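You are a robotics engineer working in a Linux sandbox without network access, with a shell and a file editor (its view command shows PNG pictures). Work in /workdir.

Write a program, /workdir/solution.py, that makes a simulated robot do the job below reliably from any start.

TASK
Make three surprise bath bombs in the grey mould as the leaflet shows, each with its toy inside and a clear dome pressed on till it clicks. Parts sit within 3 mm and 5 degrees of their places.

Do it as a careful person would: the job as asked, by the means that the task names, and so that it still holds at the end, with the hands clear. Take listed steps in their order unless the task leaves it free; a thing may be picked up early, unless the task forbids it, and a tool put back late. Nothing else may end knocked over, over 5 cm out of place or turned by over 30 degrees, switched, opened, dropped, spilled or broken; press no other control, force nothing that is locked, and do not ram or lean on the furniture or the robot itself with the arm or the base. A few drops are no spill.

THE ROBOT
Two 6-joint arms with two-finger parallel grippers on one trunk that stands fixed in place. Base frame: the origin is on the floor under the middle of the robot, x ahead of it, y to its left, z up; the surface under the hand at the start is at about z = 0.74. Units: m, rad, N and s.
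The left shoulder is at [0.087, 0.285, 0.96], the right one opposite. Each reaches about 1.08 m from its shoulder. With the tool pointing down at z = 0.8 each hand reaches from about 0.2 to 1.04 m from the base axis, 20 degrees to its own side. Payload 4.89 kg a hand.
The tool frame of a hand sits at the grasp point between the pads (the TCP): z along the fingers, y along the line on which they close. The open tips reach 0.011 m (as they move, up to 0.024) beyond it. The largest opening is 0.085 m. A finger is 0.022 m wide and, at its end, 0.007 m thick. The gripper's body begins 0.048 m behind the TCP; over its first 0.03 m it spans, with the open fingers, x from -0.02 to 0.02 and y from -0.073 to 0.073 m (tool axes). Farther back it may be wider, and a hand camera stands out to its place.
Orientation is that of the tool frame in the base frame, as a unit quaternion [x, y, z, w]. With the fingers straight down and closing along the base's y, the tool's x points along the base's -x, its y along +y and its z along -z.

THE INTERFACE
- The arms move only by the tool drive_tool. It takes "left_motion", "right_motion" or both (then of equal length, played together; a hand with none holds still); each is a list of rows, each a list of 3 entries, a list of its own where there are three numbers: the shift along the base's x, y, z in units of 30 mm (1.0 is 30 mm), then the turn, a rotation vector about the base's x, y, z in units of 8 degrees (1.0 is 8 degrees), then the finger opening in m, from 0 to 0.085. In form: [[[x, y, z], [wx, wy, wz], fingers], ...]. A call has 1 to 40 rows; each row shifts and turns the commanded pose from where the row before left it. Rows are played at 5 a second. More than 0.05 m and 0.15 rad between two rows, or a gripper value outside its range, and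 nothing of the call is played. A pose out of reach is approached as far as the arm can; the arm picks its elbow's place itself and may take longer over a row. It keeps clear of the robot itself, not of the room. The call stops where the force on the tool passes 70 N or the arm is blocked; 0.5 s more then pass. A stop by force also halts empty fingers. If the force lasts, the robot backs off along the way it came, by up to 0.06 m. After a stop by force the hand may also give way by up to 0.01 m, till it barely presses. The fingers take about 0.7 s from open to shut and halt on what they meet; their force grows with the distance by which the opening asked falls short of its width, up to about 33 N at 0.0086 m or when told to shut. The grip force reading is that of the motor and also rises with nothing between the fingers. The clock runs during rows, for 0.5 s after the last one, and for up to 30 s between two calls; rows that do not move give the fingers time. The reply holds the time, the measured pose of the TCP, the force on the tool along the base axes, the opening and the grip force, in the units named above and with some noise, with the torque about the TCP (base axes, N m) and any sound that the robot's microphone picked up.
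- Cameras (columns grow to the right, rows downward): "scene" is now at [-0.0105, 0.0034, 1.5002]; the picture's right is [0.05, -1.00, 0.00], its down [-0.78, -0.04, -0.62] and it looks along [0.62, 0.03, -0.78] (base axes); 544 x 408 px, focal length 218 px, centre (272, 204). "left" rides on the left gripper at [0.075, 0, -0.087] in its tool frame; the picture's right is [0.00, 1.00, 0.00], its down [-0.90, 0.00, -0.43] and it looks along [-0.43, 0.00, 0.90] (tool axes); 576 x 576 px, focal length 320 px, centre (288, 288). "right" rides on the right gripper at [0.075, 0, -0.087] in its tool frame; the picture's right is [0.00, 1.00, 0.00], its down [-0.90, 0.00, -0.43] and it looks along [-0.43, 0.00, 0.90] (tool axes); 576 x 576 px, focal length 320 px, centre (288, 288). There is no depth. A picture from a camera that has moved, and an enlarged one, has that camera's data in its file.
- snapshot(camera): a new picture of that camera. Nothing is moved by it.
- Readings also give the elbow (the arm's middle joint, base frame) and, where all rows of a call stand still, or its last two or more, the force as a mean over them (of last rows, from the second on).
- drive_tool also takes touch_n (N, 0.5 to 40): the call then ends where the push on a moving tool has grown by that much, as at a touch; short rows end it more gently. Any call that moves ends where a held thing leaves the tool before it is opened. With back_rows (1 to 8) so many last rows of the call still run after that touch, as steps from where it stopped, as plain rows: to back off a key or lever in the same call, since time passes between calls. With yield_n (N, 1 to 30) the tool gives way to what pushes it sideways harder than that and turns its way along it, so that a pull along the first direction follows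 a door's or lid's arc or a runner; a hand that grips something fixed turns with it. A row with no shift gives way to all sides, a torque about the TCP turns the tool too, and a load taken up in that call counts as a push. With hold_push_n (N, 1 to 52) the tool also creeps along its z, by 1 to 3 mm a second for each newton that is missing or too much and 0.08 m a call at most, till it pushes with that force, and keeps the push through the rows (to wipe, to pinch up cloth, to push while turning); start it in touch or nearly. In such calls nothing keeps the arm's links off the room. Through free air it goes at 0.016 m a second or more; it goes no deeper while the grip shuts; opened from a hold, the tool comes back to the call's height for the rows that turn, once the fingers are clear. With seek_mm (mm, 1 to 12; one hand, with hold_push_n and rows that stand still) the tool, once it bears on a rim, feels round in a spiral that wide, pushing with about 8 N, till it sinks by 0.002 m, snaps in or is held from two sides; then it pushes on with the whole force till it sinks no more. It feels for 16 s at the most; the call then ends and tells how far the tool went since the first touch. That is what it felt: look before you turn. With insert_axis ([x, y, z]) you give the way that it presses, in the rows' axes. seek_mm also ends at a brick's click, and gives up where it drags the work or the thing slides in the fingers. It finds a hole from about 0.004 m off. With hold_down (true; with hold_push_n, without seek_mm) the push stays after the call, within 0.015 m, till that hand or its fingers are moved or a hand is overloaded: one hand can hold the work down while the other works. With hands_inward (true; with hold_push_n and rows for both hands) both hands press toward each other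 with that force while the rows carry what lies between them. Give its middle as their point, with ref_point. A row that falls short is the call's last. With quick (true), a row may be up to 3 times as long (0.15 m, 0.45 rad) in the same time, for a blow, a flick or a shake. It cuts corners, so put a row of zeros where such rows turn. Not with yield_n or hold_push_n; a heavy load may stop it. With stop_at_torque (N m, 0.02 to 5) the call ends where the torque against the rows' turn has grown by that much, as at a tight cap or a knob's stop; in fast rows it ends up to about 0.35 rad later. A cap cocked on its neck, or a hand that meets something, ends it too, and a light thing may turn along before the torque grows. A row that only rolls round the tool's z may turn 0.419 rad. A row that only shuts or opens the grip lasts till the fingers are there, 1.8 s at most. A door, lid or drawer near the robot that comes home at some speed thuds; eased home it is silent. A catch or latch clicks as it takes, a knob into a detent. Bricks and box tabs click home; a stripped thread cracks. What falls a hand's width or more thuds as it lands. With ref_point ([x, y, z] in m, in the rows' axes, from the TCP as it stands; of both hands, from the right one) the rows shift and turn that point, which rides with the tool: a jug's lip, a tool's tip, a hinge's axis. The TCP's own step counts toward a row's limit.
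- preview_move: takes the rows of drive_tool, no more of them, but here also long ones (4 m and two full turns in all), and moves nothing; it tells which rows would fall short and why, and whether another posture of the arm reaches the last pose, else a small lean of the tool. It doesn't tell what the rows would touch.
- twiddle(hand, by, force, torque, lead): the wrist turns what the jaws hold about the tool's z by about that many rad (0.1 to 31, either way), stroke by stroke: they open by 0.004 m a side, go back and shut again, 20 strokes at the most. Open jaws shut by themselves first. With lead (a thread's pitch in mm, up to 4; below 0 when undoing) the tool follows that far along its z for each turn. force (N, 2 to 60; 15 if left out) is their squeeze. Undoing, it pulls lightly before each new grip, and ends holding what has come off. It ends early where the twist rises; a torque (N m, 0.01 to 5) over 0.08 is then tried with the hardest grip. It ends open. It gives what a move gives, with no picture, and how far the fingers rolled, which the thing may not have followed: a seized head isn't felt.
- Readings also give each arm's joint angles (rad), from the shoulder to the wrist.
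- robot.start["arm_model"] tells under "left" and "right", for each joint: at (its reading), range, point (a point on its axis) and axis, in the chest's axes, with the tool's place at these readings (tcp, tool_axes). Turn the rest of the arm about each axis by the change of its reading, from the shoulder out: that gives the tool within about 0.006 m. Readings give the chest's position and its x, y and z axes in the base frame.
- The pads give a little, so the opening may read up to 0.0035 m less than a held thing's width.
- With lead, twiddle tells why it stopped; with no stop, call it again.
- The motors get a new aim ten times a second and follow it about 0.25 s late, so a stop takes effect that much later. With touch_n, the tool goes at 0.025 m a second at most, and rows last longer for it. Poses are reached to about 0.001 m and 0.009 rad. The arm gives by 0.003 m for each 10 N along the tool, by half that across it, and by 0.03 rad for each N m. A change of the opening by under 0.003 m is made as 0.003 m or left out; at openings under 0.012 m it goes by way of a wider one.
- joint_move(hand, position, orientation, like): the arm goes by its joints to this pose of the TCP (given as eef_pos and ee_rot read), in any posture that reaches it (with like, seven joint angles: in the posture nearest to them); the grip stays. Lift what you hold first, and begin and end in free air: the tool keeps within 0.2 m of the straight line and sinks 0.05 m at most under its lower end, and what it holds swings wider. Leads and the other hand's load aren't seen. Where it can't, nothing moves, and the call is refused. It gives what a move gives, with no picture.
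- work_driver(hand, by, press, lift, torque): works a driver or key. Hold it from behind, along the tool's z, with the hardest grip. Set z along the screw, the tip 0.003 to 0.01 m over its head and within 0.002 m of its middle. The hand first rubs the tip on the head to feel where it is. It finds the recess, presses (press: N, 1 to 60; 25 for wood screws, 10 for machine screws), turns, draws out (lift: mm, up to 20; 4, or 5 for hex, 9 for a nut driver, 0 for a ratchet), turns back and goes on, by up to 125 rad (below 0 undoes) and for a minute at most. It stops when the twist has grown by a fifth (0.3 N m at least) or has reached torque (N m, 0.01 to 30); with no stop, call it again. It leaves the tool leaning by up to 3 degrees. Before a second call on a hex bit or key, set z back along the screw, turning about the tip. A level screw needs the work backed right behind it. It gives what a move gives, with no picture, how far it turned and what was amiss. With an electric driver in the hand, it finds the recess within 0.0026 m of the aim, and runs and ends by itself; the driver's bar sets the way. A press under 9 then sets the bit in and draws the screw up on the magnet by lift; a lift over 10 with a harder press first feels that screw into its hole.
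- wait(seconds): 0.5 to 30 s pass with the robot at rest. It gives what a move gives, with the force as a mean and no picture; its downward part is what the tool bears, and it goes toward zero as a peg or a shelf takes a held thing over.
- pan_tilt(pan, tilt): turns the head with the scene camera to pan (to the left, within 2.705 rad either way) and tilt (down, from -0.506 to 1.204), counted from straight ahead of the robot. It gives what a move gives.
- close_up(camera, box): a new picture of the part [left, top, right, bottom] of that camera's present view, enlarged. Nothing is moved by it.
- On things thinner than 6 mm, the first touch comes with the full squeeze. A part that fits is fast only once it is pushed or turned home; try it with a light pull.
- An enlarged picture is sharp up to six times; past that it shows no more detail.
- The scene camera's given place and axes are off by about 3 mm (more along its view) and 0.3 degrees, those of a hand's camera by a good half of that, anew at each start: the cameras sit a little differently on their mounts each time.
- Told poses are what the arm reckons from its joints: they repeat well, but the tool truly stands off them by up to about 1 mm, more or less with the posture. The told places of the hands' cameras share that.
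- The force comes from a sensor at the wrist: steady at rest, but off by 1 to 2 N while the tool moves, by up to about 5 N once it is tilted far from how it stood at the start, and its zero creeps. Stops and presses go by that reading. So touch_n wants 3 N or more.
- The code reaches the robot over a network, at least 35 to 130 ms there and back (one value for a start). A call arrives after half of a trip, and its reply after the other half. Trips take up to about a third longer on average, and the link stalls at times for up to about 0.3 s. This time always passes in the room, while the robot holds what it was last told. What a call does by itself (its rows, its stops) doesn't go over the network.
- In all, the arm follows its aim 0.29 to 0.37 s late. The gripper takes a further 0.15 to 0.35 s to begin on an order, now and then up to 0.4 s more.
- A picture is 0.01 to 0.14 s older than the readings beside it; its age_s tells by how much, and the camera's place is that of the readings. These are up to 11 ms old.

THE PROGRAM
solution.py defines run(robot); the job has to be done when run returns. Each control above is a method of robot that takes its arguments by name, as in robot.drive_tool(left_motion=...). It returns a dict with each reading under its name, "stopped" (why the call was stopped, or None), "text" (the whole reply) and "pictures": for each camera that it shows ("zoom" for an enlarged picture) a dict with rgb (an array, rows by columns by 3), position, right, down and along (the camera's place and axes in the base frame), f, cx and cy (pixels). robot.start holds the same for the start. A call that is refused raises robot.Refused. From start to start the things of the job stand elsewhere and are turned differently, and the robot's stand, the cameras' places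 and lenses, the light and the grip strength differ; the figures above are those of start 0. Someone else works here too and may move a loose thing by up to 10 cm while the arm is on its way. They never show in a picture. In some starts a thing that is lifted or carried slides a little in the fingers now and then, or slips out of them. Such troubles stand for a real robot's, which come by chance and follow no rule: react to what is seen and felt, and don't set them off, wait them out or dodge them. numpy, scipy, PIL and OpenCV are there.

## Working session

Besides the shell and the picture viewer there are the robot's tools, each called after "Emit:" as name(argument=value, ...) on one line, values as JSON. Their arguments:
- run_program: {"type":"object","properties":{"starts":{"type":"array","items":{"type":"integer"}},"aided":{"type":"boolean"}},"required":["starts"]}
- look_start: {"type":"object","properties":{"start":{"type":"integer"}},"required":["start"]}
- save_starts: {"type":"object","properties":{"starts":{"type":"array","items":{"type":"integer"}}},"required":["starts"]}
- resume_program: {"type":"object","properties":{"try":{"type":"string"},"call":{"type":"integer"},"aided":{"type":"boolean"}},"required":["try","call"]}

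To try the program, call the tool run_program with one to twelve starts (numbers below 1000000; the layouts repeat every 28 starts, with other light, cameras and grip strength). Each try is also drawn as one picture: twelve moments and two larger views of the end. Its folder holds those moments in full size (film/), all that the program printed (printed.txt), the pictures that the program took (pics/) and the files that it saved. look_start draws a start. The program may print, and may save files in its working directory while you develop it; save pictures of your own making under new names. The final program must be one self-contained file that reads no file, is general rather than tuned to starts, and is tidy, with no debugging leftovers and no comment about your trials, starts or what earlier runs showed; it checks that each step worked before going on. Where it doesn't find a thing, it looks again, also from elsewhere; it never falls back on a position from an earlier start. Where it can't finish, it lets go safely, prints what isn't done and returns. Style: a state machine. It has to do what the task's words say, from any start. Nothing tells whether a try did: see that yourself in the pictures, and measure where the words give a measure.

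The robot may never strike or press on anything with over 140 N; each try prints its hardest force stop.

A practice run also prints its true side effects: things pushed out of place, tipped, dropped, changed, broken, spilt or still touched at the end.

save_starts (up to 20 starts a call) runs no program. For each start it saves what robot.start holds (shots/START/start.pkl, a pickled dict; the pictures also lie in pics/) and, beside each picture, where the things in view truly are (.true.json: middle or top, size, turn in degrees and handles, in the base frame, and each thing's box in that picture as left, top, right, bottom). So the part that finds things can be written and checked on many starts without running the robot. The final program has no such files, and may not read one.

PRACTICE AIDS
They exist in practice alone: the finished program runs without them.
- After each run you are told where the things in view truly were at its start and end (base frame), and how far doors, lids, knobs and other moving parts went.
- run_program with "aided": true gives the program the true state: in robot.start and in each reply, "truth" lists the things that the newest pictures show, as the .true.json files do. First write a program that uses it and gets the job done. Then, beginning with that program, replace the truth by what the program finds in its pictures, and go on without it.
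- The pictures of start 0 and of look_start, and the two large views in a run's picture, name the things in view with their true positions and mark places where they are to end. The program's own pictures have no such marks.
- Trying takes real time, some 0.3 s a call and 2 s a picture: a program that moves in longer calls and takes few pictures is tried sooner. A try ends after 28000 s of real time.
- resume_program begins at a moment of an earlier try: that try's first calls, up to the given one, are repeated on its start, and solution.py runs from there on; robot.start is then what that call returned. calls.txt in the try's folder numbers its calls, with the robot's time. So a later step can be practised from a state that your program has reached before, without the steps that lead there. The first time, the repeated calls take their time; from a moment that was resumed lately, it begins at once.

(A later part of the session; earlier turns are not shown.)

Emit:
run_program(starts=[226,227,228,229,230,231,232,233,234,235,236,237], aided=true)

```text
start 226: the program ran to its end; ended at 2769 s after 1251 calls; force stops 0; side effects: none; picture: runs/067_start226/film.png
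truly, at the start (base frame, m): three cup mould middle [0.543, -0.018, 0.749], turned -84.0 degrees; lower shell middle [0.476, 0.187, 0.761], turned -90.0 degrees; tiny toy duck middle [0.625, -0.321, 0.752], turned 3.0 degrees; upper shell middle [0.578, 0.29, 0.759], turned 122.0 degrees; lower shell middle [0.534, 0.373, 0.761], turned 38.0 degrees; tiny toy fish middle [0.482, -0.379, 0.758], turned -118.0 degrees; upper shell middle [0.561, 0.184, 0.759], turned -172.0 degrees; lower shell middle [0.495, 0.294, 0.761], turned -76.0 degrees; tiny toy frog middle [0.464, -0.208, 0.758], turned -81.0 degrees; upper shell middle [0.426, 0.128, 0.752], turned -42.0 degrees; mould dome middle [0.526, -0.207, 0.773], turned 95.0 degrees; mould dome middle [0.466, -0.305, 0.773], turned 165.0 degrees; mould dome middle [0.554, -0.406, 0.773], turned -86.0 degrees; toy and dome board middle [0.508, -0.321, 0.744], turned -86.0 degrees; measuring jug middle [0.715, -0.425, 0.812], turned -90.0 degrees; kitchen scale tare button middle [0.667, 0.39, 0.759], slid to -0.0 (shut 0.0, open 0.002)
truly, at the end (base frame, m): three cup mould middle [0.543, -0.018, 0.749], turned -84.0 degrees; lower shell middle [0.541, 0.063, 0.761], turned -100.0 degrees; upper shell middle [0.541, 0.063, 0.783], turned 83.0 degrees; lower shell middle [0.495, 0.27, 0.761], turned 45.0 degrees; upper shell middle [0.61, 0.002, 0.752], turned -73.0 degrees; lower shell middle [0.557, -0.096, 0.761], turned -124.0 degrees; upper shell middle [0.557, -0.097, 0.783], turned 0.0 degrees; mould dome middle [0.557, -0.096, 0.778], turned 100.0 degrees; mould dome middle [0.541, 0.063, 0.777], turned -161.0 degrees; mould dome middle [0.554, -0.406, 0.773], turned -86.0 degrees; toy and dome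 board middle [0.508, -0.321, 0.744], turned -86.0 degrees; shell board middle [0.498, 0.286, 0.744], turned -90.0 degrees; measuring jug middle [0.715, -0.425, 0.812], turned -90.0 degrees
truly, parts that move: kitchen scale tare button slides from 0 (shut) to 2 (open) mm: -0 at the start, -0 to -0 on the way, -0 at the end; mould lid turns from 0 (shut) to 172 (open) degrees: -0 at the start, -0 to -0 on the way, -0 at the end
176 green lower shell: DROP at [569. -64. 848.]
535 frog: the grip missed
582 frog: DROP at [ 530. -127.  845.]
708 frog: it slipped out
798 frog: DROP at [557. -96. 846.]
918 white upper shell: DROP at [540.  63. 837.]
932 white upper shell: what was seen is not the part
950 white upper shell: what was seen is not the part
1157 yellow upper shell: DROP at [576. -29. 837.]
1187 fish: it lies in the blue lower shell
2282 dome for the green cup: DROP at [557. -96. 845.]
2298 dome for the green cup: what was seen is not the part
2334 dome for the green cup: what was seen is not the part
2355 dome for the green cup: what was seen is not the part
2384 dome for the green cup: what was seen is not the part
2421 dome for the green cup: what was seen is not the part
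2456 dome for the green cup: what was seen is not the part
2510 dome for the green cup: what was seen is not the part
2539 dome for the green cup: what was seen is not the part
2610 dome for the green cup: not found
2652 dome for the green cup: what was seen is not the part
2683 dome for the green cup: what was seen is not the part
2719 dome for the green cup: what was seen is not the part
2758 dome for the green cup: what was seen is not the part
2769 Not done: blue lower shell, fish, yellow upper shell, dome for the blue cup, dome for the green cup
2769 VERDICT duck 0.4mm -1+0 | fish 3.0mm +6+0 | BAD [('L', (np.float64(2.5623546983633587), 786, 0, 90.0, 'll')), ('T', (np.float64(2.9904632095242936), 770, 0, -24.0, 'fish')), ('U', None), ('D', None)] | frog 1.0mm +0+0 | BAD [('D', (np.float64(0.9909345493501002), 778, 0, -176.0, 'e'))]

start 227: the program ran to its end; ended at 2099 s after 869 calls; force stops 0; side effects: none; picture: runs/067_start227/film.png
truly, at the start (base frame, m): three cup mould middle [0.629, -0.038, 0.749], turned -90.0 degrees; lower shell middle [0.567, 0.164, 0.761], turned -92.0 degrees; tiny toy duck middle [0.561, -0.415, 0.758], turned 27.0 degrees; upper shell middle [0.707, 0.25, 0.759], turned -126.0 degrees; lower shell middle [0.557, 0.317, 0.761], turned -101.0 degrees; tiny toy fish middle [0.5, -0.458, 0.748], turned 144.0 degrees; upper shell middle [0.665, 0.154, 0.759], turned 75.0 degrees; lower shell middle [0.57, 0.249, 0.761], turned -92.0 degrees; tiny toy frog middle [0.711, -0.441, 0.758], turned 113.0 degrees; upper shell middle [0.663, 0.331, 0.759], turned -92.0 degrees; mould dome middle [0.537, -0.29, 0.773], turned -41.0 degrees; mould dome middle [0.677, -0.36, 0.773], turned 58.0 degrees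; mould dome middle [0.669, -0.245, 0.773], turned 172.0 degrees; shell board middle [0.615, 0.247, 0.744], turned -92.0 degrees; kitchen scale tare button middle [0.767, 0.34, 0.759], slid to -0.0 (shut 0.0, open 0.002); toy and dome board middle [0.616, -0.364, 0.744], turned -89.0 degrees
truly, at the end (base frame, m): three cup mould middle [0.629, -0.038, 0.749], turned -90.0 degrees; lower shell middle [0.636, 0.041, 0.761], turned -92.0 degrees; upper shell middle [0.636, 0.041, 0.783], turned -141.0 degrees; lower shell middle [0.635, -0.037, 0.761], turned -86.0 degrees; upper shell middle [0.635, -0.036, 0.783], turned 104.0 degrees; lower shell middle [0.634, -0.118, 0.761], turned -135.0 degrees; upper shell middle [0.634, -0.118, 0.783], turned -121.0 degrees; mould dome middle [0.635, -0.118, 0.777], turned 4.0 degrees; mould dome middle [0.718, -0.082, 0.768], turned 91.0 degrees; mould dome middle [0.636, 0.042, 0.777], turned -150.0 degrees; toy and dome board middle [0.617, -0.364, 0.744], turned -89.0 degrees; shell board middle [0.615, 0.247, 0.744], turned -92.0 degrees
truly, parts that move: kitchen scale tare button slides from 0 (shut) to 2 (open) mm: -0 at the start, -0 to -0 on the way, -0 at the end
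132 blue lower shell: DROP at [635. -38. 847.]
198 green lower shell: it slipped out
314 duck: DROP at [ 602. -198.  846.]
393 duck: DROP at [636.  39. 846.]
612 fish: the grip missed
700 fish: DROP at [ 629. -131.  845.]
1049 yellow upper shell: DROP at [662.  -2. 837.]
1194 yellow upper shell: it slipped out
1381 dome for the pink cup: DROP at [ 666. -156.  845.]
1576 dome for the blue cup: DROP at [664. -58. 846.]
1594 dome for the blue cup: what was seen is not the part
1666 dome for the blue cup: what was seen is not the part
1688 dome for the blue cup: what was seen is not the part
1770 dome for the blue cup: not found
1801 dome for the blue cup: what was seen is not the part
1828 dome for the blue cup: what was seen is not the part
1903 dome for the blue cup: what was seen is not the part
1986 dome for the blue cup: not found
2099 Not done: dome for the blue cup
2099 VERDICT duck 1.0mm +1+0 | fish 1.4mm +0+0 | BAD [('D', None)] | frog 1.0mm +0+0

start 228: the program ran to its end; ended at 1712 s after 657 calls; force stops 0; side effects: bomb toy2 on the floor; picture: runs/067_start228/film.png
truly, at the start (base frame, m): three cup mould middle [0.657, -0.004, 0.749], turned 119.0 degrees; lower shell middle [0.625, 0.2, 0.761], turned -90.0 degrees; tiny toy duck middle [0.731, -0.186, 0.758], turned -117.0 degrees; upper shell middle [0.763, 0.271, 0.759], turned 35.0 degrees; lower shell middle [0.59, 0.382, 0.761], turned 62.0 degrees; tiny toy fish middle [0.645, -0.253, 0.758], turned -2.0 degrees; upper shell middle [0.715, 0.2, 0.759], turned -90.0 degrees; lower shell middle [0.674, 0.293, 0.761], turned 67.0 degrees; tiny toy frog middle [0.566, -0.217, 0.758], turned 116.0 degrees; upper shell middle [0.703, 0.378, 0.759], turned 148.0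 degrees; mould dome middle [0.539, -0.286, 0.768], turned -105.0 degrees; mould dome middle [0.752, -0.316, 0.773], turned -91.0 degrees; mould dome middle [0.702, -0.391, 0.773], turned -91.0 degrees; shell board middle [0.67, 0.285, 0.744], turned -90.0 degrees; kitchen scale tare button middle [0.817, 0.39, 0.759], slid to -0.0 (shut 0.0, open 0.002); kitchen scale middle [0.903, 0.445, 0.749], turned -90.0 degrees
truly, at the end (base frame, m): three cup mould middle [0.657, -0.004, 0.749], turned 119.0 degrees; lower shell middle [0.691, -0.077, 0.761], turned -109.0 degrees; upper shell middle [0.691, -0.078, 0.783], turned 5.0 degrees; lower shell middle [0.653, -0.008, 0.761], turned 14.0 degrees; upper shell middle [0.653, -0.007, 0.783], turned -137.0 degrees; lower shell middle [0.614, 0.062, 0.761], turned 80.0 degrees; upper shell middle [0.703, 0.378, 0.759], turned 148.0 degrees; mould dome middle [0.764, -0.048, 0.766], turned -51.0 degrees; mould dome middle [0.752, -0.316, 0.773], turned -91.0 degrees; mould dome middle [0.652, -0.007, 0.777], turned -80.0 degrees; toy and dome board middle [0.664, -0.303, 0.744], turned -91.0 degrees; shell board middle [0.67, 0.285, 0.744], turned -90.0 degrees
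truly, parts that move: kitchen scale tare button slides from 0 (shut) to 2 (open) mm: -0 at the start, -0 to -0 on the way, -0 at the end
82 pink lower shell: DROP at [690. -77. 848.]
186 green lower shell: the grip missed
434 frog: DROP at [584. -97. 846.]
451 frog: what was seen is not the part
465 frog: what was seen is not the part
516 frog: not found
544 frog: a finger met something
571 frog: a finger met something
603 frog: a finger met something
624 frog: it has been moved
638 frog: what was seen is not the part
691 frog: a finger met something
818 yellow upper shell: DROP at [692.  62. 837.]
946 dome for the pink cup: DROP at [719. -79. 845.]
1037 dome for the pink cup: what was seen is not the part
1119 dome for the pink cup: what was seen is not the part
1208 dome for the pink cup: not found
1259 dome for the pink cup: what was seen is not the part
1348 dome for the pink cup: what was seen is not the part
1379 dome for the pink cup: what was seen is not the part
1468 dome for the pink cup: not found
1595 dome for the pink cup: what was seen is not the part
1712 Not done: frog, purple upper shell, dome for the pink cup, dome for the green cup
1712 VERDICT duck 1.2mm +0+0 | BAD [('D', None)] | fish 0.8mm -1+0 | BAD [('T', None), ('U', None), ('D', None)]

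start 229: the program ran to its end; ended at 1798 s after 783 calls; force stops 0; side effects: none; picture: runs/067_start229/film.png
truly, at the start (base frame, m): three cup mould middle [0.664, 0.051, 0.749], turned -123.0 degrees; lower shell middle [0.584, 0.248, 0.761], turned -96.0 degrees; tiny toy duck middle [0.557, -0.192, 0.758], turned 164.0 degrees; upper shell middle [0.732, 0.35, 0.759], turned 61.0 degrees; lower shell middle [0.603, 0.417, 0.761], turned -88.0 degrees; tiny toy fish middle [0.619, -0.264, 0.758], turned 4.0 degrees; upper shell middle [0.699, 0.25, 0.759], turned -88.0 degrees; lower shell middle [0.587, 0.346, 0.761], turned -146.0 degrees; tiny toy frog middle [0.65, -0.356, 0.758], turned -75.0 degrees; upper shell middle [0.693, 0.42, 0.759], turned -88.0 degrees; mould dome middle [0.638, -0.17, 0.773], turned -45.0 degrees; mould dome middle [0.694, -0.263, 0.773], turned -87.0 degrees; mould dome middle [0.735, -0.342, 0.773], turned 62.0 degrees; toy and dome board middle [0.654, -0.265, 0.744], turned -87.0 degrees; leaflet middle [0.882, 0.04, 0.873], turned -90.0 degrees; shell board middle [0.651, 0.334, 0.744], turned -88.0 degrees
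truly, at the end (base frame, m): three cup mould middle [0.664, 0.051, 0.749], turned -123.0 degrees; lower shell middle [0.713, 0.116, 0.761], turned -98.0 degrees; upper shell middle [0.713, 0.116, 0.783], turned 124.0 degrees; lower shell middle [0.669, 0.048, 0.761], turned -135.0 degrees; upper shell middle [0.67, 0.048, 0.783], turned -106.0 degrees; lower shell middle [0.624, -0.018, 0.761], turned 177.0 degrees; upper shell middle [0.624, -0.017, 0.783], turned -15.0 degrees; mould dome middle [0.713, 0.115, 0.777], turned -34.0 degrees; mould dome middle [0.625, -0.019, 0.777], turned -77.0 degrees; mould dome middle [0.669, 0.048, 0.777], turned 113.0 degrees; shell board middle [0.651, 0.334, 0.744], turned -88.0 degrees; toy and dome board middle [0.654, -0.265, 0.744], turned -87.0 degrees
truly, parts that move: kitchen scale tare button slides from 0 (shut) to 2 (open) mm: -0 at the start, -0 to -0 on the way, -0 at the end
78 pink lower shell: DROP at [644. 193. 847.]
343 fish: DROP at [643. -33. 844.]
517 frog: DROP at [652. -93. 845.]
673 white upper shell: DROP at [741. 106. 837.]
688 white upper shell: what was seen is not the part
707 white upper shell: what was seen is not the part
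751 white upper shell: what was seen is not the part
776 white upper shell: what was seen is not the part
800 white upper shell: what was seen is not the part
842 white upper shell: what was seen is not the part
884 white upper shell: what was seen is not the part
902 white upper shell: what was seen is not the part
921 white upper shell: what was seen is not the part
1212 purple upper shell: DROP at [654.  18. 837.]
1495 dome for the blue cup: DROP at [710. -96. 846.]
1636 dome for the green cup: DROP at [655. -22. 845.]
1798 All three bath bombs are made.
1798 VERDICT duck 0.4mm -1+0 | fish 1.3mm +0+0 | frog 2.4mm -2+0 | BAD [('U', (np.float64(2.776835735146511), 783, 0, 108.0, 'll'))]

start 230: the program ran to its end; ended at 1383 s after 683 calls; force stops 0; side effects: none; picture: runs/067_start230/film.png
truly, at the start (base frame, m): three cup mould middle [0.64, 0.09, 0.749], turned -90.0 degrees; lower shell middle [0.531, 0.304, 0.761], turned 117.0 degrees; tiny toy duck middle [0.645, -0.055, 0.752], turned 90.0 degrees; upper shell middle [0.665, 0.385, 0.759], turned -90.0 degrees; lower shell middle [0.511, 0.486, 0.758], turned 70.0 degrees; tiny toy fish middle [0.561, -0.097, 0.758], turned 4.0 degrees; upper shell middle [0.676, 0.256, 0.759], turned -173.0 degrees; lower shell middle [0.525, 0.217, 0.754], turned 143.0 degrees; tiny toy frog middle [0.738, -0.28, 0.749], turned 102.0 degrees; upper shell middle [0.612, 0.451, 0.759], turned -106.0 degrees; mould dome middle [0.67, -0.152, 0.773], turned 55.0 degrees; mould dome middle [0.542, -0.157, 0.773], turned 179.0 degrees; mould dome middle [0.65, -0.299, 0.773], turned -89.0 degrees; shell board middle [0.62, 0.385, 0.744], turned -90.0 degrees; toy and dome board middle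 [0.609, -0.212, 0.744], turned -89.0 degrees; kitchen scale tare button middle [0.767, 0.49, 0.759], slid to -0.0 (shut 0.0, open 0.002)
truly, at the end (base frame, m): three cup mould middle [0.639, 0.09, 0.749], turned -90.0 degrees; lower shell middle [0.645, 0.17, 0.761], turned 102.0 degrees; upper shell middle [0.646, 0.169, 0.783], turned -120.0 degrees; lower shell middle [0.646, 0.09, 0.761], turned 49.0 degrees; upper shell middle [0.646, 0.09, 0.783], turned 172.0 degrees; lower shell middle [0.645, 0.01, 0.761], turned 150.0 degrees; upper shell middle [0.646, 0.01, 0.783], turned -149.0 degrees; mould dome middle [0.645, 0.01, 0.777], turned 82.0 degrees; mould dome middle [0.645, 0.17, 0.777], turned -169.0 degrees; mould dome middle [0.645, 0.09, 0.777], turned -59.0 degrees; shell board middle [0.62, 0.385, 0.744], turned -90.0 degrees; toy and dome board middle [0.609, -0.212, 0.744], turned -89.0 degrees
truly, parts that move: kitchen scale tare button slides from 0 (shut) to 2 (open) mm: -0 at the start, -0 to -0 on the way, -0 at the end
174 green lower shell: DROP at [647.  10. 847.]
313 duck: DROP at [615.  26. 845.]
668 frog: DROP at [614. -65. 846.]
796 frog: DROP at [648.  10. 845.]
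1383 All three bath bombs are made.
1383 VERDICT duck 1.0mm +0+0 | fish 1.0mm +0-1 | frog 1.0mm -1+1

start 231: the program ran to its end; ended at 1270 s after 609 calls; force stops 0; side effects: none; picture: runs/067_start231/film.png
truly, at the start (base frame, m): three cup mould middle [0.673, -0.053, 0.749], turned 82.0 degrees; lower shell middle [0.576, 0.15, 0.761], turned -103.0 degrees; tiny toy duck middle [0.587, -0.361, 0.758], turned 134.0 degrees; upper shell middle [0.683, 0.22, 0.759], turned -19.0 degrees; lower shell middle [0.625, 0.32, 0.761], turned -90.0 degrees; tiny toy fish middle [0.603, -0.308, 0.758], turned 10.0 degrees; upper shell middle [0.715, 0.15, 0.759], turned -90.0 degrees; lower shell middle [0.592, 0.232, 0.761], turned 167.0 degrees; tiny toy frog middle [0.561, -0.284, 0.758], turned 114.0 degrees; upper shell middle [0.727, 0.306, 0.759], turned -144.0 degrees; mould dome middle [0.676, -0.243, 0.773], turned -39.0 degrees; mould dome middle [0.672, -0.341, 0.773], turned -51.0 degrees; mould dome middle [0.707, -0.444, 0.773], turned -171.0 degrees; shell board middle [0.67, 0.235, 0.744], turned -90.0 degrees; kitchen scale tare button middle [0.817, 0.34, 0.759], slid to -0.0 (shut 0.0, open 0.002); toy and dome board middle [0.656, -0.354, 0.744], turned -92.0 degrees
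truly, at the end (base frame, m): three cup mould middle [0.673, -0.053, 0.749], turned 81.0 degrees; lower shell middle [0.655, -0.131, 0.761], turned -127.0 degrees; upper shell middle [0.655, -0.131, 0.783], turned -56.0 degrees; lower shell middle [0.667, -0.052, 0.761], turned -113.0 degrees; upper shell middle [0.668, -0.052, 0.783], turned -98.0 degrees; lower shell middle [0.679, 0.027, 0.761], turned 117.0 degrees; upper shell middle [0.679, 0.026, 0.783], turned -165.0 degrees; mould dome middle [0.667, -0.052, 0.777], turned -137.0 degrees; mould dome middle [0.679, 0.027, 0.777], turned -30.0 degrees; mould dome middle [0.655, -0.131, 0.777], turned -129.0 degrees; toy and dome board middle [0.656, -0.354, 0.744], turned -92.0 degrees
truly, parts that move: kitchen scale tare button slides from 0 (shut) to 2 (open) mm: -0 at the start, -0 to -0 on the way, -0 at the end
178 green lower shell: DROP at [697.  31. 847.]
327 duck: DROP at [ 636. -154.  845.]
594 frog: DROP at [678.  27. 845.]
894 purple upper shell: it has been moved
1036 dome for the blue cup: DROP at [667. -51. 844.]
1270 All three bath bombs are made.
1270 VERDICT duck 1.7mm +0+1 | fish 0.2mm +0+1 | frog 0.2mm -1+1

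start 232: the program ran to its end; ended at 1784 s after 864 calls; force stops 0; side effects: bomb toy2 on the floor; picture: runs/067_start232/film.png
truly, at the start (base frame, m): three cup mould middle [0.527, 0.053, 0.749], turned -98.0 degrees; lower shell middle [0.51, 0.266, 0.761], turned -94.0 degrees; tiny toy duck middle [0.457, -0.343, 0.75], turned 69.0 degrees; upper shell middle [0.585, 0.349, 0.759], turned -30.0 degrees; lower shell middle [0.503, 0.433, 0.761], turned -180.0 degrees; tiny toy fish middle [0.479, -0.234, 0.758], turned 138.0 degrees; upper shell middle [0.6, 0.259, 0.759], turned -94.0 degrees; lower shell middle [0.516, 0.351, 0.761], turned -94.0 degrees; tiny toy frog middle [0.455, -0.121, 0.75], turned -99.0 degrees; upper shell middle [0.583, 0.431, 0.759], turned 111.0 degrees; mould dome middle [0.525, -0.142, 0.773], turned -11.0 degrees; mould dome middle [0.61, -0.255, 0.773], turned -90.0 degrees; mould dome middle [0.594, -0.337, 0.773], turned -177.0 degrees; toy and dome board middle [0.57, -0.255, 0.744], turned -90.0 degrees; leaflet middle [0.782, 0.04, 0.873], turned -90.0 degrees; shell board middle [0.561, 0.347, 0.744], turned -94.0 degrees
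truly, at the end (base frame, m): three cup mould middle [0.529, 0.054, 0.749], turned -98.0 degrees; lower shell middle [0.545, 0.133, 0.761], turned -116.0 degrees; upper shell middle [0.585, 0.349, 0.759], turned -30.0 degrees; lower shell middle [0.535, 0.053, 0.761], turned 88.0 degrees; upper shell middle [0.535, 0.053, 0.783], turned -115.0 degrees; lower shell middle [0.525, -0.026, 0.761], turned -127.0 degrees; upper shell middle [0.583, 0.431, 0.759], turned 111.0 degrees; mould dome middle [0.535, 0.054, 0.777], turned 9.0 degrees; mould dome middle [0.61, -0.255, 0.773], turned -90.0 degrees; mould dome middle [0.594, -0.337, 0.773], turned -177.0 degrees; shell board middle [0.561, 0.347, 0.744], turned -94.0 degrees; toy and dome board middle [0.57, -0.255, 0.744], turned -90.0 degrees; measuring jug middle [0.765, -0.375, 0.812], turned -90.0 degrees
truly, parts that move: kitchen scale tare button slides from 0 (shut) to 2 (open) mm: -0 at the start, -0 to -0 on the way, -0 at the end
125 blue lower shell: DROP at [560.  40. 847.]
322 duck: DROP at [563. 156. 847.]
1153 frog: DROP at [484. -82. 845.]
1184 frog: what was seen is not the part
1238 frog: a finger met something
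1303 frog: a finger met something
1331 frog: a finger met something
1380 frog: what was seen is not the part
1435 frog: not found
1469 frog: the grip missed
1498 frog: what was seen is not the part
1538 frog: what was seen is not the part
1784 Not done: duck, frog, white upper shell, purple upper shell, dome for the pink cup, dome for the green cup
1784 VERDICT BAD [('T', None), ('U', None), ('D', None)] | fish 0.8mm +0+0 | BAD [('T', None), ('U', None), ('D', None)]

start 233: the program ran to its end; ended at 1501 s after 731 calls; force stops 0; side effects: none; picture: runs/067_start233/film.png
truly, at the start (base frame, m): three cup mould middle [0.566, -0.113, 0.749], turned 105.0 degrees; lower shell middle [0.54, 0.079, 0.761], turned 5.0 degrees; tiny toy duck middle [0.507, -0.273, 0.75], turned -2.0 degrees; upper shell middle [0.648, 0.177, 0.759], turned -90.0 degrees; lower shell middle [0.598, 0.259, 0.761], turned 11.0 degrees; tiny toy fish middle [0.539, -0.504, 0.758], turned 130.0 degrees; upper shell middle [0.724, 0.191, 0.759], turned 1.0 degrees; lower shell middle [0.571, 0.166, 0.761], turned 138.0 degrees; tiny toy frog middle [0.69, -0.251, 0.75], turned -44.0 degrees; upper shell middle [0.689, 0.057, 0.759], turned 90.0 degrees; mould dome middle [0.66, -0.317, 0.773], turned -90.0 degrees; mould dome middle [0.66, -0.405, 0.773], turned -90.0 degrees; mould dome middle [0.547, -0.377, 0.773], turned 133.0 degrees; shell board middle [0.62, 0.185, 0.744], turned -90.0 degrees; kitchen scale tare button middle [0.767, 0.29, 0.759], slid to -0.0 (shut 0.0, open 0.002); kitchen scale middle [0.853, 0.345, 0.749], turned -90.0 degrees
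truly, at the end (base frame, m): three cup mould middle [0.565, -0.112, 0.749], turned 105.0 degrees; lower shell middle [0.581, -0.191, 0.761], turned -26.0 degrees; upper shell middle [0.581, -0.191, 0.783], turned -126.0 degrees; lower shell middle [0.56, -0.114, 0.761], turned -19.0 degrees; tiny toy fish middle [0.558, -0.33, 0.758], turned -179.0 degrees; upper shell middle [0.724, 0.191, 0.759], turned 1.0 degrees; lower shell middle [0.538, -0.037, 0.761], turned 124.0 degrees; upper shell middle [0.538, -0.037, 0.783], turned 50.0 degrees; mould dome middle [0.538, -0.037, 0.777], turned -77.0 degrees; mould dome middle [0.66, -0.405, 0.773], turned -90.0 degrees; mould dome middle [0.58, -0.191, 0.777], turned 139.0 degrees; toy and dome board middle [0.62, -0.405, 0.744], turned -90.0 degrees
truly, parts that move: kitchen scale tare button slides from 0 (shut) to 2 (open) mm: -0 at the start, -0 to -0 on the way, -0 at the end
313 fish: DROP at [ 589. -121.  844.]
1174 white upper shell: DROP at [645. 160. 837.]
1257 purple upper shell: it slipped out
1501 Not done: fish, yellow upper shell, dome for the blue cup
1501 VERDICT duck 0.8mm +1+0 | BAD [('T', None), ('U', None), ('D', None)] | frog 0.6mm -1+0

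start 234: the program ran to its end; ended at 1344 s after 579 calls; force stops 0; side effects: none; picture: runs/067_start234/film.png
truly, at the start (base frame, m): three cup mould middle [0.625, -0.081, 0.749], turned 90.0 degrees; lower shell middle [0.575, 0.15, 0.761], turned -90.0 degrees; tiny toy duck middle [0.599, -0.377, 0.758], turned 139.0 degrees; upper shell middle [0.663, 0.172, 0.759], turned 176.0 degrees; lower shell middle [0.521, 0.334, 0.761], turned -48.0 degrees; tiny toy fish middle [0.562, -0.334, 0.758], turned 73.0 degrees; upper shell middle [0.664, 0.091, 0.757], turned -126.0 degrees; lower shell middle [0.563, 0.219, 0.761], turned 163.0 degrees; tiny toy frog middle [0.552, -0.398, 0.758], turned -166.0 degrees; upper shell middle [0.665, 0.32, 0.759], turned -90.0 degrees; mould dome middle [0.66, -0.267, 0.773], turned -90.0 degrees; mould dome middle [0.66, -0.355, 0.773], turned -90.0 degrees; mould dome middle [0.668, -0.456, 0.773], turned -58.0 degrees; shell board middle [0.62, 0.235, 0.744], turned -90.0 degrees; kitchen scale tare button middle [0.767, 0.34, 0.759], slid to -0.0 (shut 0.0, open 0.002); toy and dome board middle [0.62, -0.355, 0.744], turned -90.0 degrees
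truly, at the end (base frame, m): three cup mould middle [0.625, -0.081, 0.749], turned 90.0 degrees; lower shell middle [0.619, -0.161, 0.761], turned -75.0 degrees; upper shell middle [0.618, -0.161, 0.783], turned 160.0 degrees; lower shell middle [0.619, -0.08, 0.761], turned -80.0 degrees; upper shell middle [0.619, -0.08, 0.783], turned -148.0 degrees; lower shell middle [0.619, -0.002, 0.761], turned 134.0 degrees; tiny toy frog middle [0.62, -0.004, 0.769], turned 38.0 degrees; upper shell middle [0.665, 0.32, 0.759], turned -90.0 degrees; mould dome middle [0.619, -0.081, 0.777], turned -67.0 degrees; mould dome middle [0.66, -0.355, 0.773], turned -90.0 degrees; mould dome middle [0.619, -0.161, 0.778], turned -25.0 degrees; toy and dome board middle [0.62, -0.355, 0.744], turned -90.0 degrees; shell board middle [0.62, 0.235, 0.744], turned -90.0 degrees
truly, parts that move: kitchen scale tare button slides from 0 (shut) to 2 (open) mm: -0 at the start, -0 to -0 on the way, -0 at the end; lamp head turns from 0 (shut) to 45 (open) degrees: 0.2 at the start, 0.2 to 0.2 on the way, 0.2 at the end
334 frog: it slipped out
416 frog: DROP at [621.  -1. 845.]
438 frog: it has been moved
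462 frog: it has been moved
476 frog: what was seen is not the part
526 frog: not found
548 frog: it has been moved
562 frog: what was seen is not the part
616 frog: not found
740 yellow upper shell: DROP at [653. -11. 840.]
960 dome for the pink cup: DROP at [ 620. -161.  845.]
992 dome for the pink cup: what was seen is not the part
1071 dome for the pink cup: not found
1152 dome for the pink cup: not found
1234 dome for the pink cup: not found
1344 Not done: frog, purple upper shell, dome for the pink cup, dome for the green cup
1344 VERDICT duck 1.0mm -1+0 | BAD [('D', (np.float64(1.2603470409813875e-10), 778, 0, -115.0, 'e'))] | fish 0.0mm +0-1 | frog 3.2mm -22+0 | BAD [('T', (np.float64(3.1622776601375673), 769, 92, -52.0, 'frog')), ('U', None), ('D', None)]

start 235: the program ran to its end; ended at 1229 s after 526 calls; force stops 0; side effects: none; picture: runs/067_start235/film.png
truly, at the start (base frame, m): three cup mould middle [0.714, -0.009, 0.749], turned -91.0 degrees; lower shell middle [0.593, 0.196, 0.761], turned 79.0 degrees; tiny toy duck middle [0.589, -0.405, 0.758], turned -57.0 degrees; upper shell middle [0.741, 0.276, 0.759], turned -30.0 degrees; lower shell middle [0.625, 0.37, 0.761], turned -90.0 degrees; tiny toy fish middle [0.781, -0.262, 0.75], turned -69.0 degrees; upper shell middle [0.694, 0.182, 0.759], turned 8.0 degrees; lower shell middle [0.574, 0.278, 0.761], turned -69.0 degrees; tiny toy frog middle [0.586, -0.14, 0.75], turned -175.0 degrees; upper shell middle [0.715, 0.37, 0.759], turned -90.0 degrees; mould dome middle [0.656, -0.187, 0.773], turned -6.0 degrees; mould dome middle [0.71, -0.305, 0.773], turned -90.0 degrees; mould dome middle [0.606, -0.328, 0.773], turned -177.0 degrees; toy and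 dome board middle [0.67, -0.305, 0.744], turned -90.0 degrees; shell board middle [0.67, 0.285, 0.744], turned -90.0 degrees; measuring jug middle [0.865, -0.425, 0.812], turned -90.0 degrees
truly, at the end (base frame, m): three cup mould middle [0.714, -0.009, 0.749], turned -91.0 degrees; lower shell middle [0.721, 0.071, 0.761], turned 79.0 degrees; upper shell middle [0.721, 0.071, 0.783], turned -48.0 degrees; lower shell middle [0.719, -0.009, 0.761], turned -121.0 degrees; upper shell middle [0.719, -0.009, 0.783], turned 8.0 degrees; lower shell middle [0.719, -0.089, 0.761], turned -101.0 degrees; upper shell middle [0.718, -0.089, 0.783], turned -135.0 degrees; mould dome middle [0.721, 0.071, 0.777], turned 8.0 degrees; mould dome middle [0.728, -0.146, 0.776], turned -60.0 degrees; toy and dome board middle [0.67, -0.305, 0.744], turned -90.0 degrees; shell board middle [0.67, 0.285, 0.744], turned -90.0 degrees
truly, parts that move: kitchen scale tare button slides from 0 (shut) to 2 (open) mm: -0 at the start, -0 to -0 on the way, -0 at the end
279 fish: DROP at [745. -24. 846.]
875 dome for the green cup: DROP at [ 730. -174.  846.]
892 dome for the green cup: what was seen is not the part
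969 dome for the green cup: not found
1013 dome for the green cup: what was seen is not the part
1087 dome for the green cup: not found
1135 dome for the green cup: what was seen is not the part
1218 dome for the green cup: not found
1229 Not done: dome for the green cup
1229 VERDICT duck 0.4mm +1+0 | fish 1.3mm +0+0 | frog 1.2mm +0+0 | BAD [('D', None)]

start 236: the program ran to its end; ended at 1062 s after 509 calls; force stops 0; side effects: none; picture: runs/067_start236/film.png
truly, at the start (base frame, m): three cup mould middle [0.704, -0.102, 0.749], turned -84.0 degrees; lower shell middle [0.634, 0.081, 0.761], turned -156.0 degrees; upper shell middle [0.715, 0.185, 0.759], turned -90.0 degrees; lower shell middle [0.577, 0.283, 0.761], turned -162.0 degrees; tiny toy fish middle [0.546, -0.512, 0.748], turned 95.0 degrees; upper shell middle [0.734, 0.123, 0.759], turned -3.0 degrees; lower shell middle [0.603, 0.187, 0.761], turned -84.0 degrees; tiny toy frog middle [0.696, -0.34, 0.758], turned 109.0 degrees; upper shell middle [0.715, 0.27, 0.759], turned -90.0 degrees; mould dome middle [0.585, -0.249, 0.769], turned 140.0 degrees; mould dome middle [0.601, -0.384, 0.773], turned 99.0 degrees; mould dome middle [0.648, -0.503, 0.773], turned 98.0 degrees; shell board middle [0.67, 0.185, 0.744], turned -90.0 degrees; toy and dome board middle [0.67, -0.405, 0.744], turned -90.0 degrees; kitchen scale tare button middle [0.817, 0.29, 0.759], slid to -0.0 (shut 0.0, open 0.002)
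truly, at the end (base frame, m): three cup mould middle [0.704, -0.102, 0.749], turned -84.0 degrees; lower shell middle [0.702, -0.022, 0.761], turned -165.0 degrees; upper shell middle [0.702, -0.022, 0.783], turned -149.0 degrees; lower shell middle [0.709, -0.101, 0.761], turned 176.0 degrees; upper shell middle [0.709, -0.102, 0.783], turned -11.0 degrees; lower shell middle [0.719, -0.181, 0.761], turned -109.0 degrees; upper shell middle [0.72, -0.181, 0.783], turned -125.0 degrees; mould dome middle [0.702, -0.022, 0.777], turned 164.0 degrees; mould dome middle [0.719, -0.181, 0.777], turned 143.0 degrees; mould dome middle [0.71, -0.101, 0.777], turned 160.0 degrees; toy and dome board middle [0.67, -0.405, 0.744], turned -90.0 degrees
truly, parts that move: kitchen scale tare button slides from 0 (shut) to 2 (open) mm: -0 at the start, -0 to -0 on the way, -0 at the end
498 white upper shell: DROP at [728.  -1. 836.]
713 purple upper shell: DROP at [736. -95. 837.]
1062 All three bath bombs are made.
1062 VERDICT duck 1.0mm +0+0 | fish 0.6mm +1+0 | frog 0.7mm +0+0

start 237: the program ran to its end; ended at 1769 s after 840 calls; force stops 0; side effects: none; picture: runs/067_start237/film.png
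truly, at the start (base frame, m): three cup mould middle [0.603, -0.016, 0.749], turned -93.0 degrees; lower shell middle [0.493, 0.203, 0.761], turned -71.0 degrees; upper shell middle [0.478, 0.126, 0.752], turned -78.0 degrees; lower shell middle [0.535, 0.357, 0.761], turned -179.0 degrees; tiny toy fish middle [0.686, -0.295, 0.75], turned -62.0 degrees; upper shell middle [0.614, 0.15, 0.759], turned 91.0 degrees; lower shell middle [0.525, 0.285, 0.761], turned -90.0 degrees; upper shell middle [0.633, 0.231, 0.759], turned -52.0 degrees; mould dome middle [0.572, -0.212, 0.773], turned 84.0 degrees; mould dome middle [0.517, -0.311, 0.773], turned -175.0 degrees; mould dome middle [0.603, -0.327, 0.773], turned 4.0 degrees; measuring jug middle [0.765, -0.425, 0.812], turned -90.0 degrees; leaflet middle [0.782, -0.01, 0.873], turned -90.0 degrees; toy and dome board middle [0.558, -0.336, 0.744], turned -89.0 degrees; shell board middle [0.57, 0.285, 0.744], turned -90.0 degrees; kitchen scale tare button middle [0.717, 0.39, 0.759], slid to -0.0 (shut 0.0, open 0.002)
truly, at the end (base frame, m): three cup mould middle [0.603, -0.016, 0.749], turned -93.0 degrees; lower shell middle [0.613, 0.065, 0.761], turned -72.0 degrees; tiny toy duck middle [0.59, -0.42, 0.758], turned -5.0 degrees; upper shell middle [0.478, 0.126, 0.752], turned -78.0 degrees; lower shell middle [0.609, -0.016, 0.761], turned 119.0 degrees; upper shell middle [0.609, -0.016, 0.783], turned 118.0 degrees; lower shell middle [0.606, -0.095, 0.761], turned -122.0 degrees; upper shell middle [0.606, -0.094, 0.783], turned -112.0 degrees; mould dome middle [0.609, -0.016, 0.777], turned -122.0 degrees; mould dome middle [0.517, -0.311, 0.773], turned -175.0 degrees; mould dome middle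 [0.606, -0.096, 0.777], turned -72.0 degrees; toy and dome board middle [0.558, -0.336, 0.744], turned -89.0 degrees; shell board middle [0.57, 0.285, 0.744], turned -90.0 degrees; measuring jug middle [0.765, -0.425, 0.812], turned -90.0 degrees
truly, parts that move: kitchen scale tare button slides from 0 (shut) to 2 (open) mm: -0 at the start, -0 to -0 on the way, -0 at the end
234 duck: DROP at [563. -58. 844.]
1097 frog: DROP at [ 455. -163.  846.]
1231 purple upper shell: DROP at [ 631. -113.  837.]
1393 dome for the blue cup: DROP at [ 597. -131.  846.]
1606 dome for the green cup: DROP at [ 617. -205.  845.]
1769 Not done: duck, white upper shell, dome for the pink cup
1769 VERDICT BAD [('T', None), ('U', None), ('D', None)] | fish 1.3mm +1+0 | frog 1.7mm +1+0
```

```bash
cd /workdir; grep -A34 "fish: DROP" runs/067_start233/log.txt | cut -c1-170; echo; grep -A70 "duck: DROP" runs/067_start237/log.txt | grep "tool\|Toy" | cut -c1-150 | head -12;  echo; grep -A70 "duck: DROP" runs/067_start232/log.txt | grep "tool\|Toy" | cut -c1-150 | head -9; echo; grep -A90 "lies in" runs/067_start226/log.txt | grep "tool\|fit" | cut -c1-150 | head -14
```

```text
 313 #152 PRINT fish: DROP at [ 589. -121.  844.]
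 313 #152 RECOVER fish w 27.9
 313 #152 LOCATE fish w 27.9
 313 #152 SEARCH fish w 27.9
 327 #159    fit f049 Toy [716.3 -98.3 762.5] t179.6 y-167.5 s0.94 err [-0.7  0.7  2. ] true t180 y104.0
 327 #159 REVIEW fish w 85.3
 332 #160 LOCATE blue lower shell w 85.3
 343 #164    fit f050 Round [ 560.2 -113.7  747.4] t0.1 y-0.4 s0.92 err [0.2 0.3 0.1] true t0 y-20.0
 343 #164    off [ 0.7 -0.3 -0.1] -0.0 0.1 cam [ 0.1 -0.9 -0.4] [('lower', 761, 0)]
 343 #164 LOCATE green lower shell w 85.3
 349 #168    fit f051 Round [538.8 -36.7 747.6] t0.1 y-1.0 s0.91 err [-0.1  0.3  0.4] true t0 y124.0
 349 #168    off [-0.1 -0.6  0.1] -0.0 0.1 cam [ 0.1 -0.9 -0.4] [('lower', 761, 0)]
 355 #169 LOCATE duck w 85.3
 364 #173    fit f052 Toy [ 580.1 -190.1  760. ] t0.7 y74.8 s0.99 err [ 0.1 -0.   0.5] true t0 y75.0
 364 #173    off [0.  0.7 0.5] -0.1 0.7 cam [ 1.1 -1.5 -0.5] [('lower', 761, 0), ('tiny ', 770, 0)]
 364 #173 LOCATE fish w 85.3
 372 #177    fit f053 Toy [716.4 -98.3 762.2] t179.6 y-165.7 s0.97 err [-0.7  0.6  1.7] true t180 y104.0
 372 #177 APPROACH fish w 85.3
 375 #181    fit f054 Toy [717.1 -98.2 761. ] t179.6 y-167.5 s0.98 err [0.  0.7 0.5] true t180 y104.0
 375 #181 GRASP fish w 85.3
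 375 #181    tool [717.1 -98.2 770.5] lean 0 roll -2 open 35 width 23 room 0.0 turning
 388 #186 PUT_DOWN fish w 23.1
 397 #189    drive [ 578.9 -359.8  783.2] F [-0.9, -0.4, 0.5] w 23.1  
 400 #190    drive [ 579.4 -360.   777.8] F [-0.4, 0.0, 1.4] w 23.1 stopped in row 11 (right hand): the force on the tool changed by as much as was asked; the commanded p
 404 #192 LOCATE fish w 35.4
 414 #197    fit f055 Toy [ 578.7 -360.   769.1] t179.7 y5.2 s0.95 err [-0.2 -0.   0.6] true t180 y89.0
 414 #197 APPROACH fish w 85.3
 420 #201    fit f056 Toy [ 578.7 -360.5  768.5] t179.7 y4.1 s0.96 err [-0.3 -0.5  0. ] true t180 y89.0
 420 #201 GRASP fish w 85.3
 420 #201    tool [ 578.6 -360.4  778.2] lean 0 roll -83 open 28 width 16 room 0.0 turning
 433 #206 PUT_DOWN fish w 16.3
 441 #209    drive [ 558.9 -330.1  783.6] F [-0.8, -0.6, 0.6] w 16.3  
 444 #210    drive [ 559.3 -330.   778.5] F [-0.2, -0.6, 2.9] w 16.3  
 448 #212 LOCATE fish w 28.6
 457 #217    fit f057 Toy [ 559.  -329.6  769.2] t179.7 y-140.2 s0.96 err [-0.   0.4  0.7] true t180 y175.0

 249 #120    fit f036 Toy [516.  -84.  761.4] t179.5 y152.6 s1.00 err [ 0.9 -0.   0.9] true t180 y27.0
 291 #138    fit f040 Toy [515.7 -84.  761.5] t179.5 y-133.9 s0.99 err [ 0.6 -0.1  1. ] true t180 y27.0
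 296 #142    fit f041 Toy [516.  -83.7 761.1] t179.5 y-133.9 s1.00 err [0.9 0.3 0.6] true t180 y27.0
 296 #142    tool [516.  -83.6 770.8] lean 1 roll 4 open 28 width 16 room 0.0 turning
 320 #151    drive [ 548.7 -420.1  778. ] F [1.3, -0.4, -0.3] w 16.3 stopped in row 10 (right hand): the force on the tool changed by as much as was a
 333 #158    fit f042 Toy [ 549.2 -420.2  768.5] t178.7 y91.9 s1.00 err [ 0.1  0.  -0. ] true t180 y-19.0
 337 #162    fit f043 Toy [ 549.1 -420.   768.6] t178.7 y92.3 s1.00 err [-0.1  0.2  0.1] true t180 y-19.0
 337 #162    tool [ 549.2 -420.2  778.4] lean 1 roll -2 open 28 width 16 room 0.0 turning
 358 #171    drive [ 589.9 -420.6  778.3] F [1.6, 0.0, 1.2] w 16.3 stopped in row 12 (right hand): the force on the tool changed by as much as was ask
 371 #178    fit f044 Toy [ 589.2 -420.   768.5] t179.0 y71.8 s0.99 err [ 0.1  0.1 -0. ] true t180 y-21.0
 376 #182    fit f045 Toy [ 588.9 -420.3  768.6] t179.0 y72.5 s1.00 err [-0.2 -0.1  0.1] true t180 y-21.0
 376 #182    tool [ 589.  -420.4  778.3] lean 1 roll -6 open 28 width 16 room 0.0 turning

 344 #159    fit f040 Toy [645.  242.7 766.8] t179.6 y-33.3 s0.99 err [ 1.  -0.4 -1.7] true t180 y52.0
 371 #175    fit f044 Toy [644.6 242.6 767.1] t179.4 y-13.8 s1.00 err [ 0.6 -0.3 -1.4] true t180 y52.0
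 376 #179    fit f045 Toy [643.5 243.5 768.6] t179.4 y-13.9 s0.99 err [-0.5  0.6  0.1] true t180 y52.0
 376 #179    tool [643.6 243.4 778. ] lean 1 roll -33 open 35 width 23 room 0.0 turning
 398 #188    drive [508.8 390.4 777.9] F [-0.1, 0.1, -1.0] w 23.1 stopped in row 9 (left hand): the force on the tool changed by as much as was asked;
 411 #195    fit f046 Toy [510.9 390.3 766.7] t178.9 y115.9 s0.98 err [ 1.1  0.3 -1.8] true t180 y96.0
 417 #199    fit f047 Toy [510.8 389.4 768.6] t178.9 y115.5 s0.97 err [ 1.  -0.6  0.1] true t180 y96.0
 417 #199    tool [510.6 389.3 778.3] lean 1 roll 83 open 28 width 16 room 0.0 turning
 440 #208    drive [490.  360.8 777.6] F [0.5, 0.1, 0.2] w 16.3 stopped in row 10 (left hand): the force on the tool changed by as much as was asked; 

1204 #555    fit f130 Round [547.9 -15.2 747.5] t0.1 y-0.1 s0.92 err [-1.1  0.7  0.3] true t0 y6.0
1209 #559    fit f131 Round [548.  -15.2 747.6] t0.0 y-0.1 s0.94 err [-1.   0.8  0.3] true t0 y6.0
1209 #559    tool [548.  -15.2 781.5] lean 0 roll -0 open 57 width 48 room 2.2 turning
1234 #569    drive [494.1 299.8 781.2] F [0.8, -0.3, 1.1] w 46.4 stopped in row 11 (left hand): the force on the tool changed by as much as was asked;
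1247 #576    fit f132 Round [493.7 300.2 747.5] t0.0 y0.5 s0.94 err [-0.3  0.2  0.3] true t0 y45.0
1251 #580    fit f133 Round [493.8 300.1 747.5] t0.0 y0.5 s0.94 err [-0.2  0.1  0.2] true t0 y45.0
1251 #580    tool [493.8 300.1 778.5] lean 0 roll -2 open 57 width 48 room 0.0 turning
1272 #590    drive [494.4 269.6 778.6] F [1.1, 0.5, 1.5] w 45.9 stopped in row 10 (left hand): the force on the tool changed by as much as was asked; 
1285 #597    fit f134 Round [493.7 270.1 747.7] t0.0 y0.2 s0.93 err [-0.2  0.1  0.4] true t0 y45.0
1290 #601    fit f135 Round [493.5 270.  747.5] t0.0 y0.2 s0.95 err [-0.5  0.   0.2] true t0 y45.0
1290 #601    tool [493.5 270.  778.5] lean 0 roll 2 open 57 width 48 room 0.0 turning
1311 #611    drive [494.1 300.  778.4] F [0.2, 0.7, 1.4] w 45.9 stopped in row 10 (left hand): the force on the tool changed by as much as was asked; 
1323 #618    fit f136 Round [494.  300.4 747.4] t0.0 y-0.0 s0.94 err [-1.   0.4  0.2] true t0 y45.0
1328 #622    fit f137 Round [494.  300.4 747.5] t0.0 y-0.0 s0.95 err [-1.   0.4  0.2] true t0 y45.0
```

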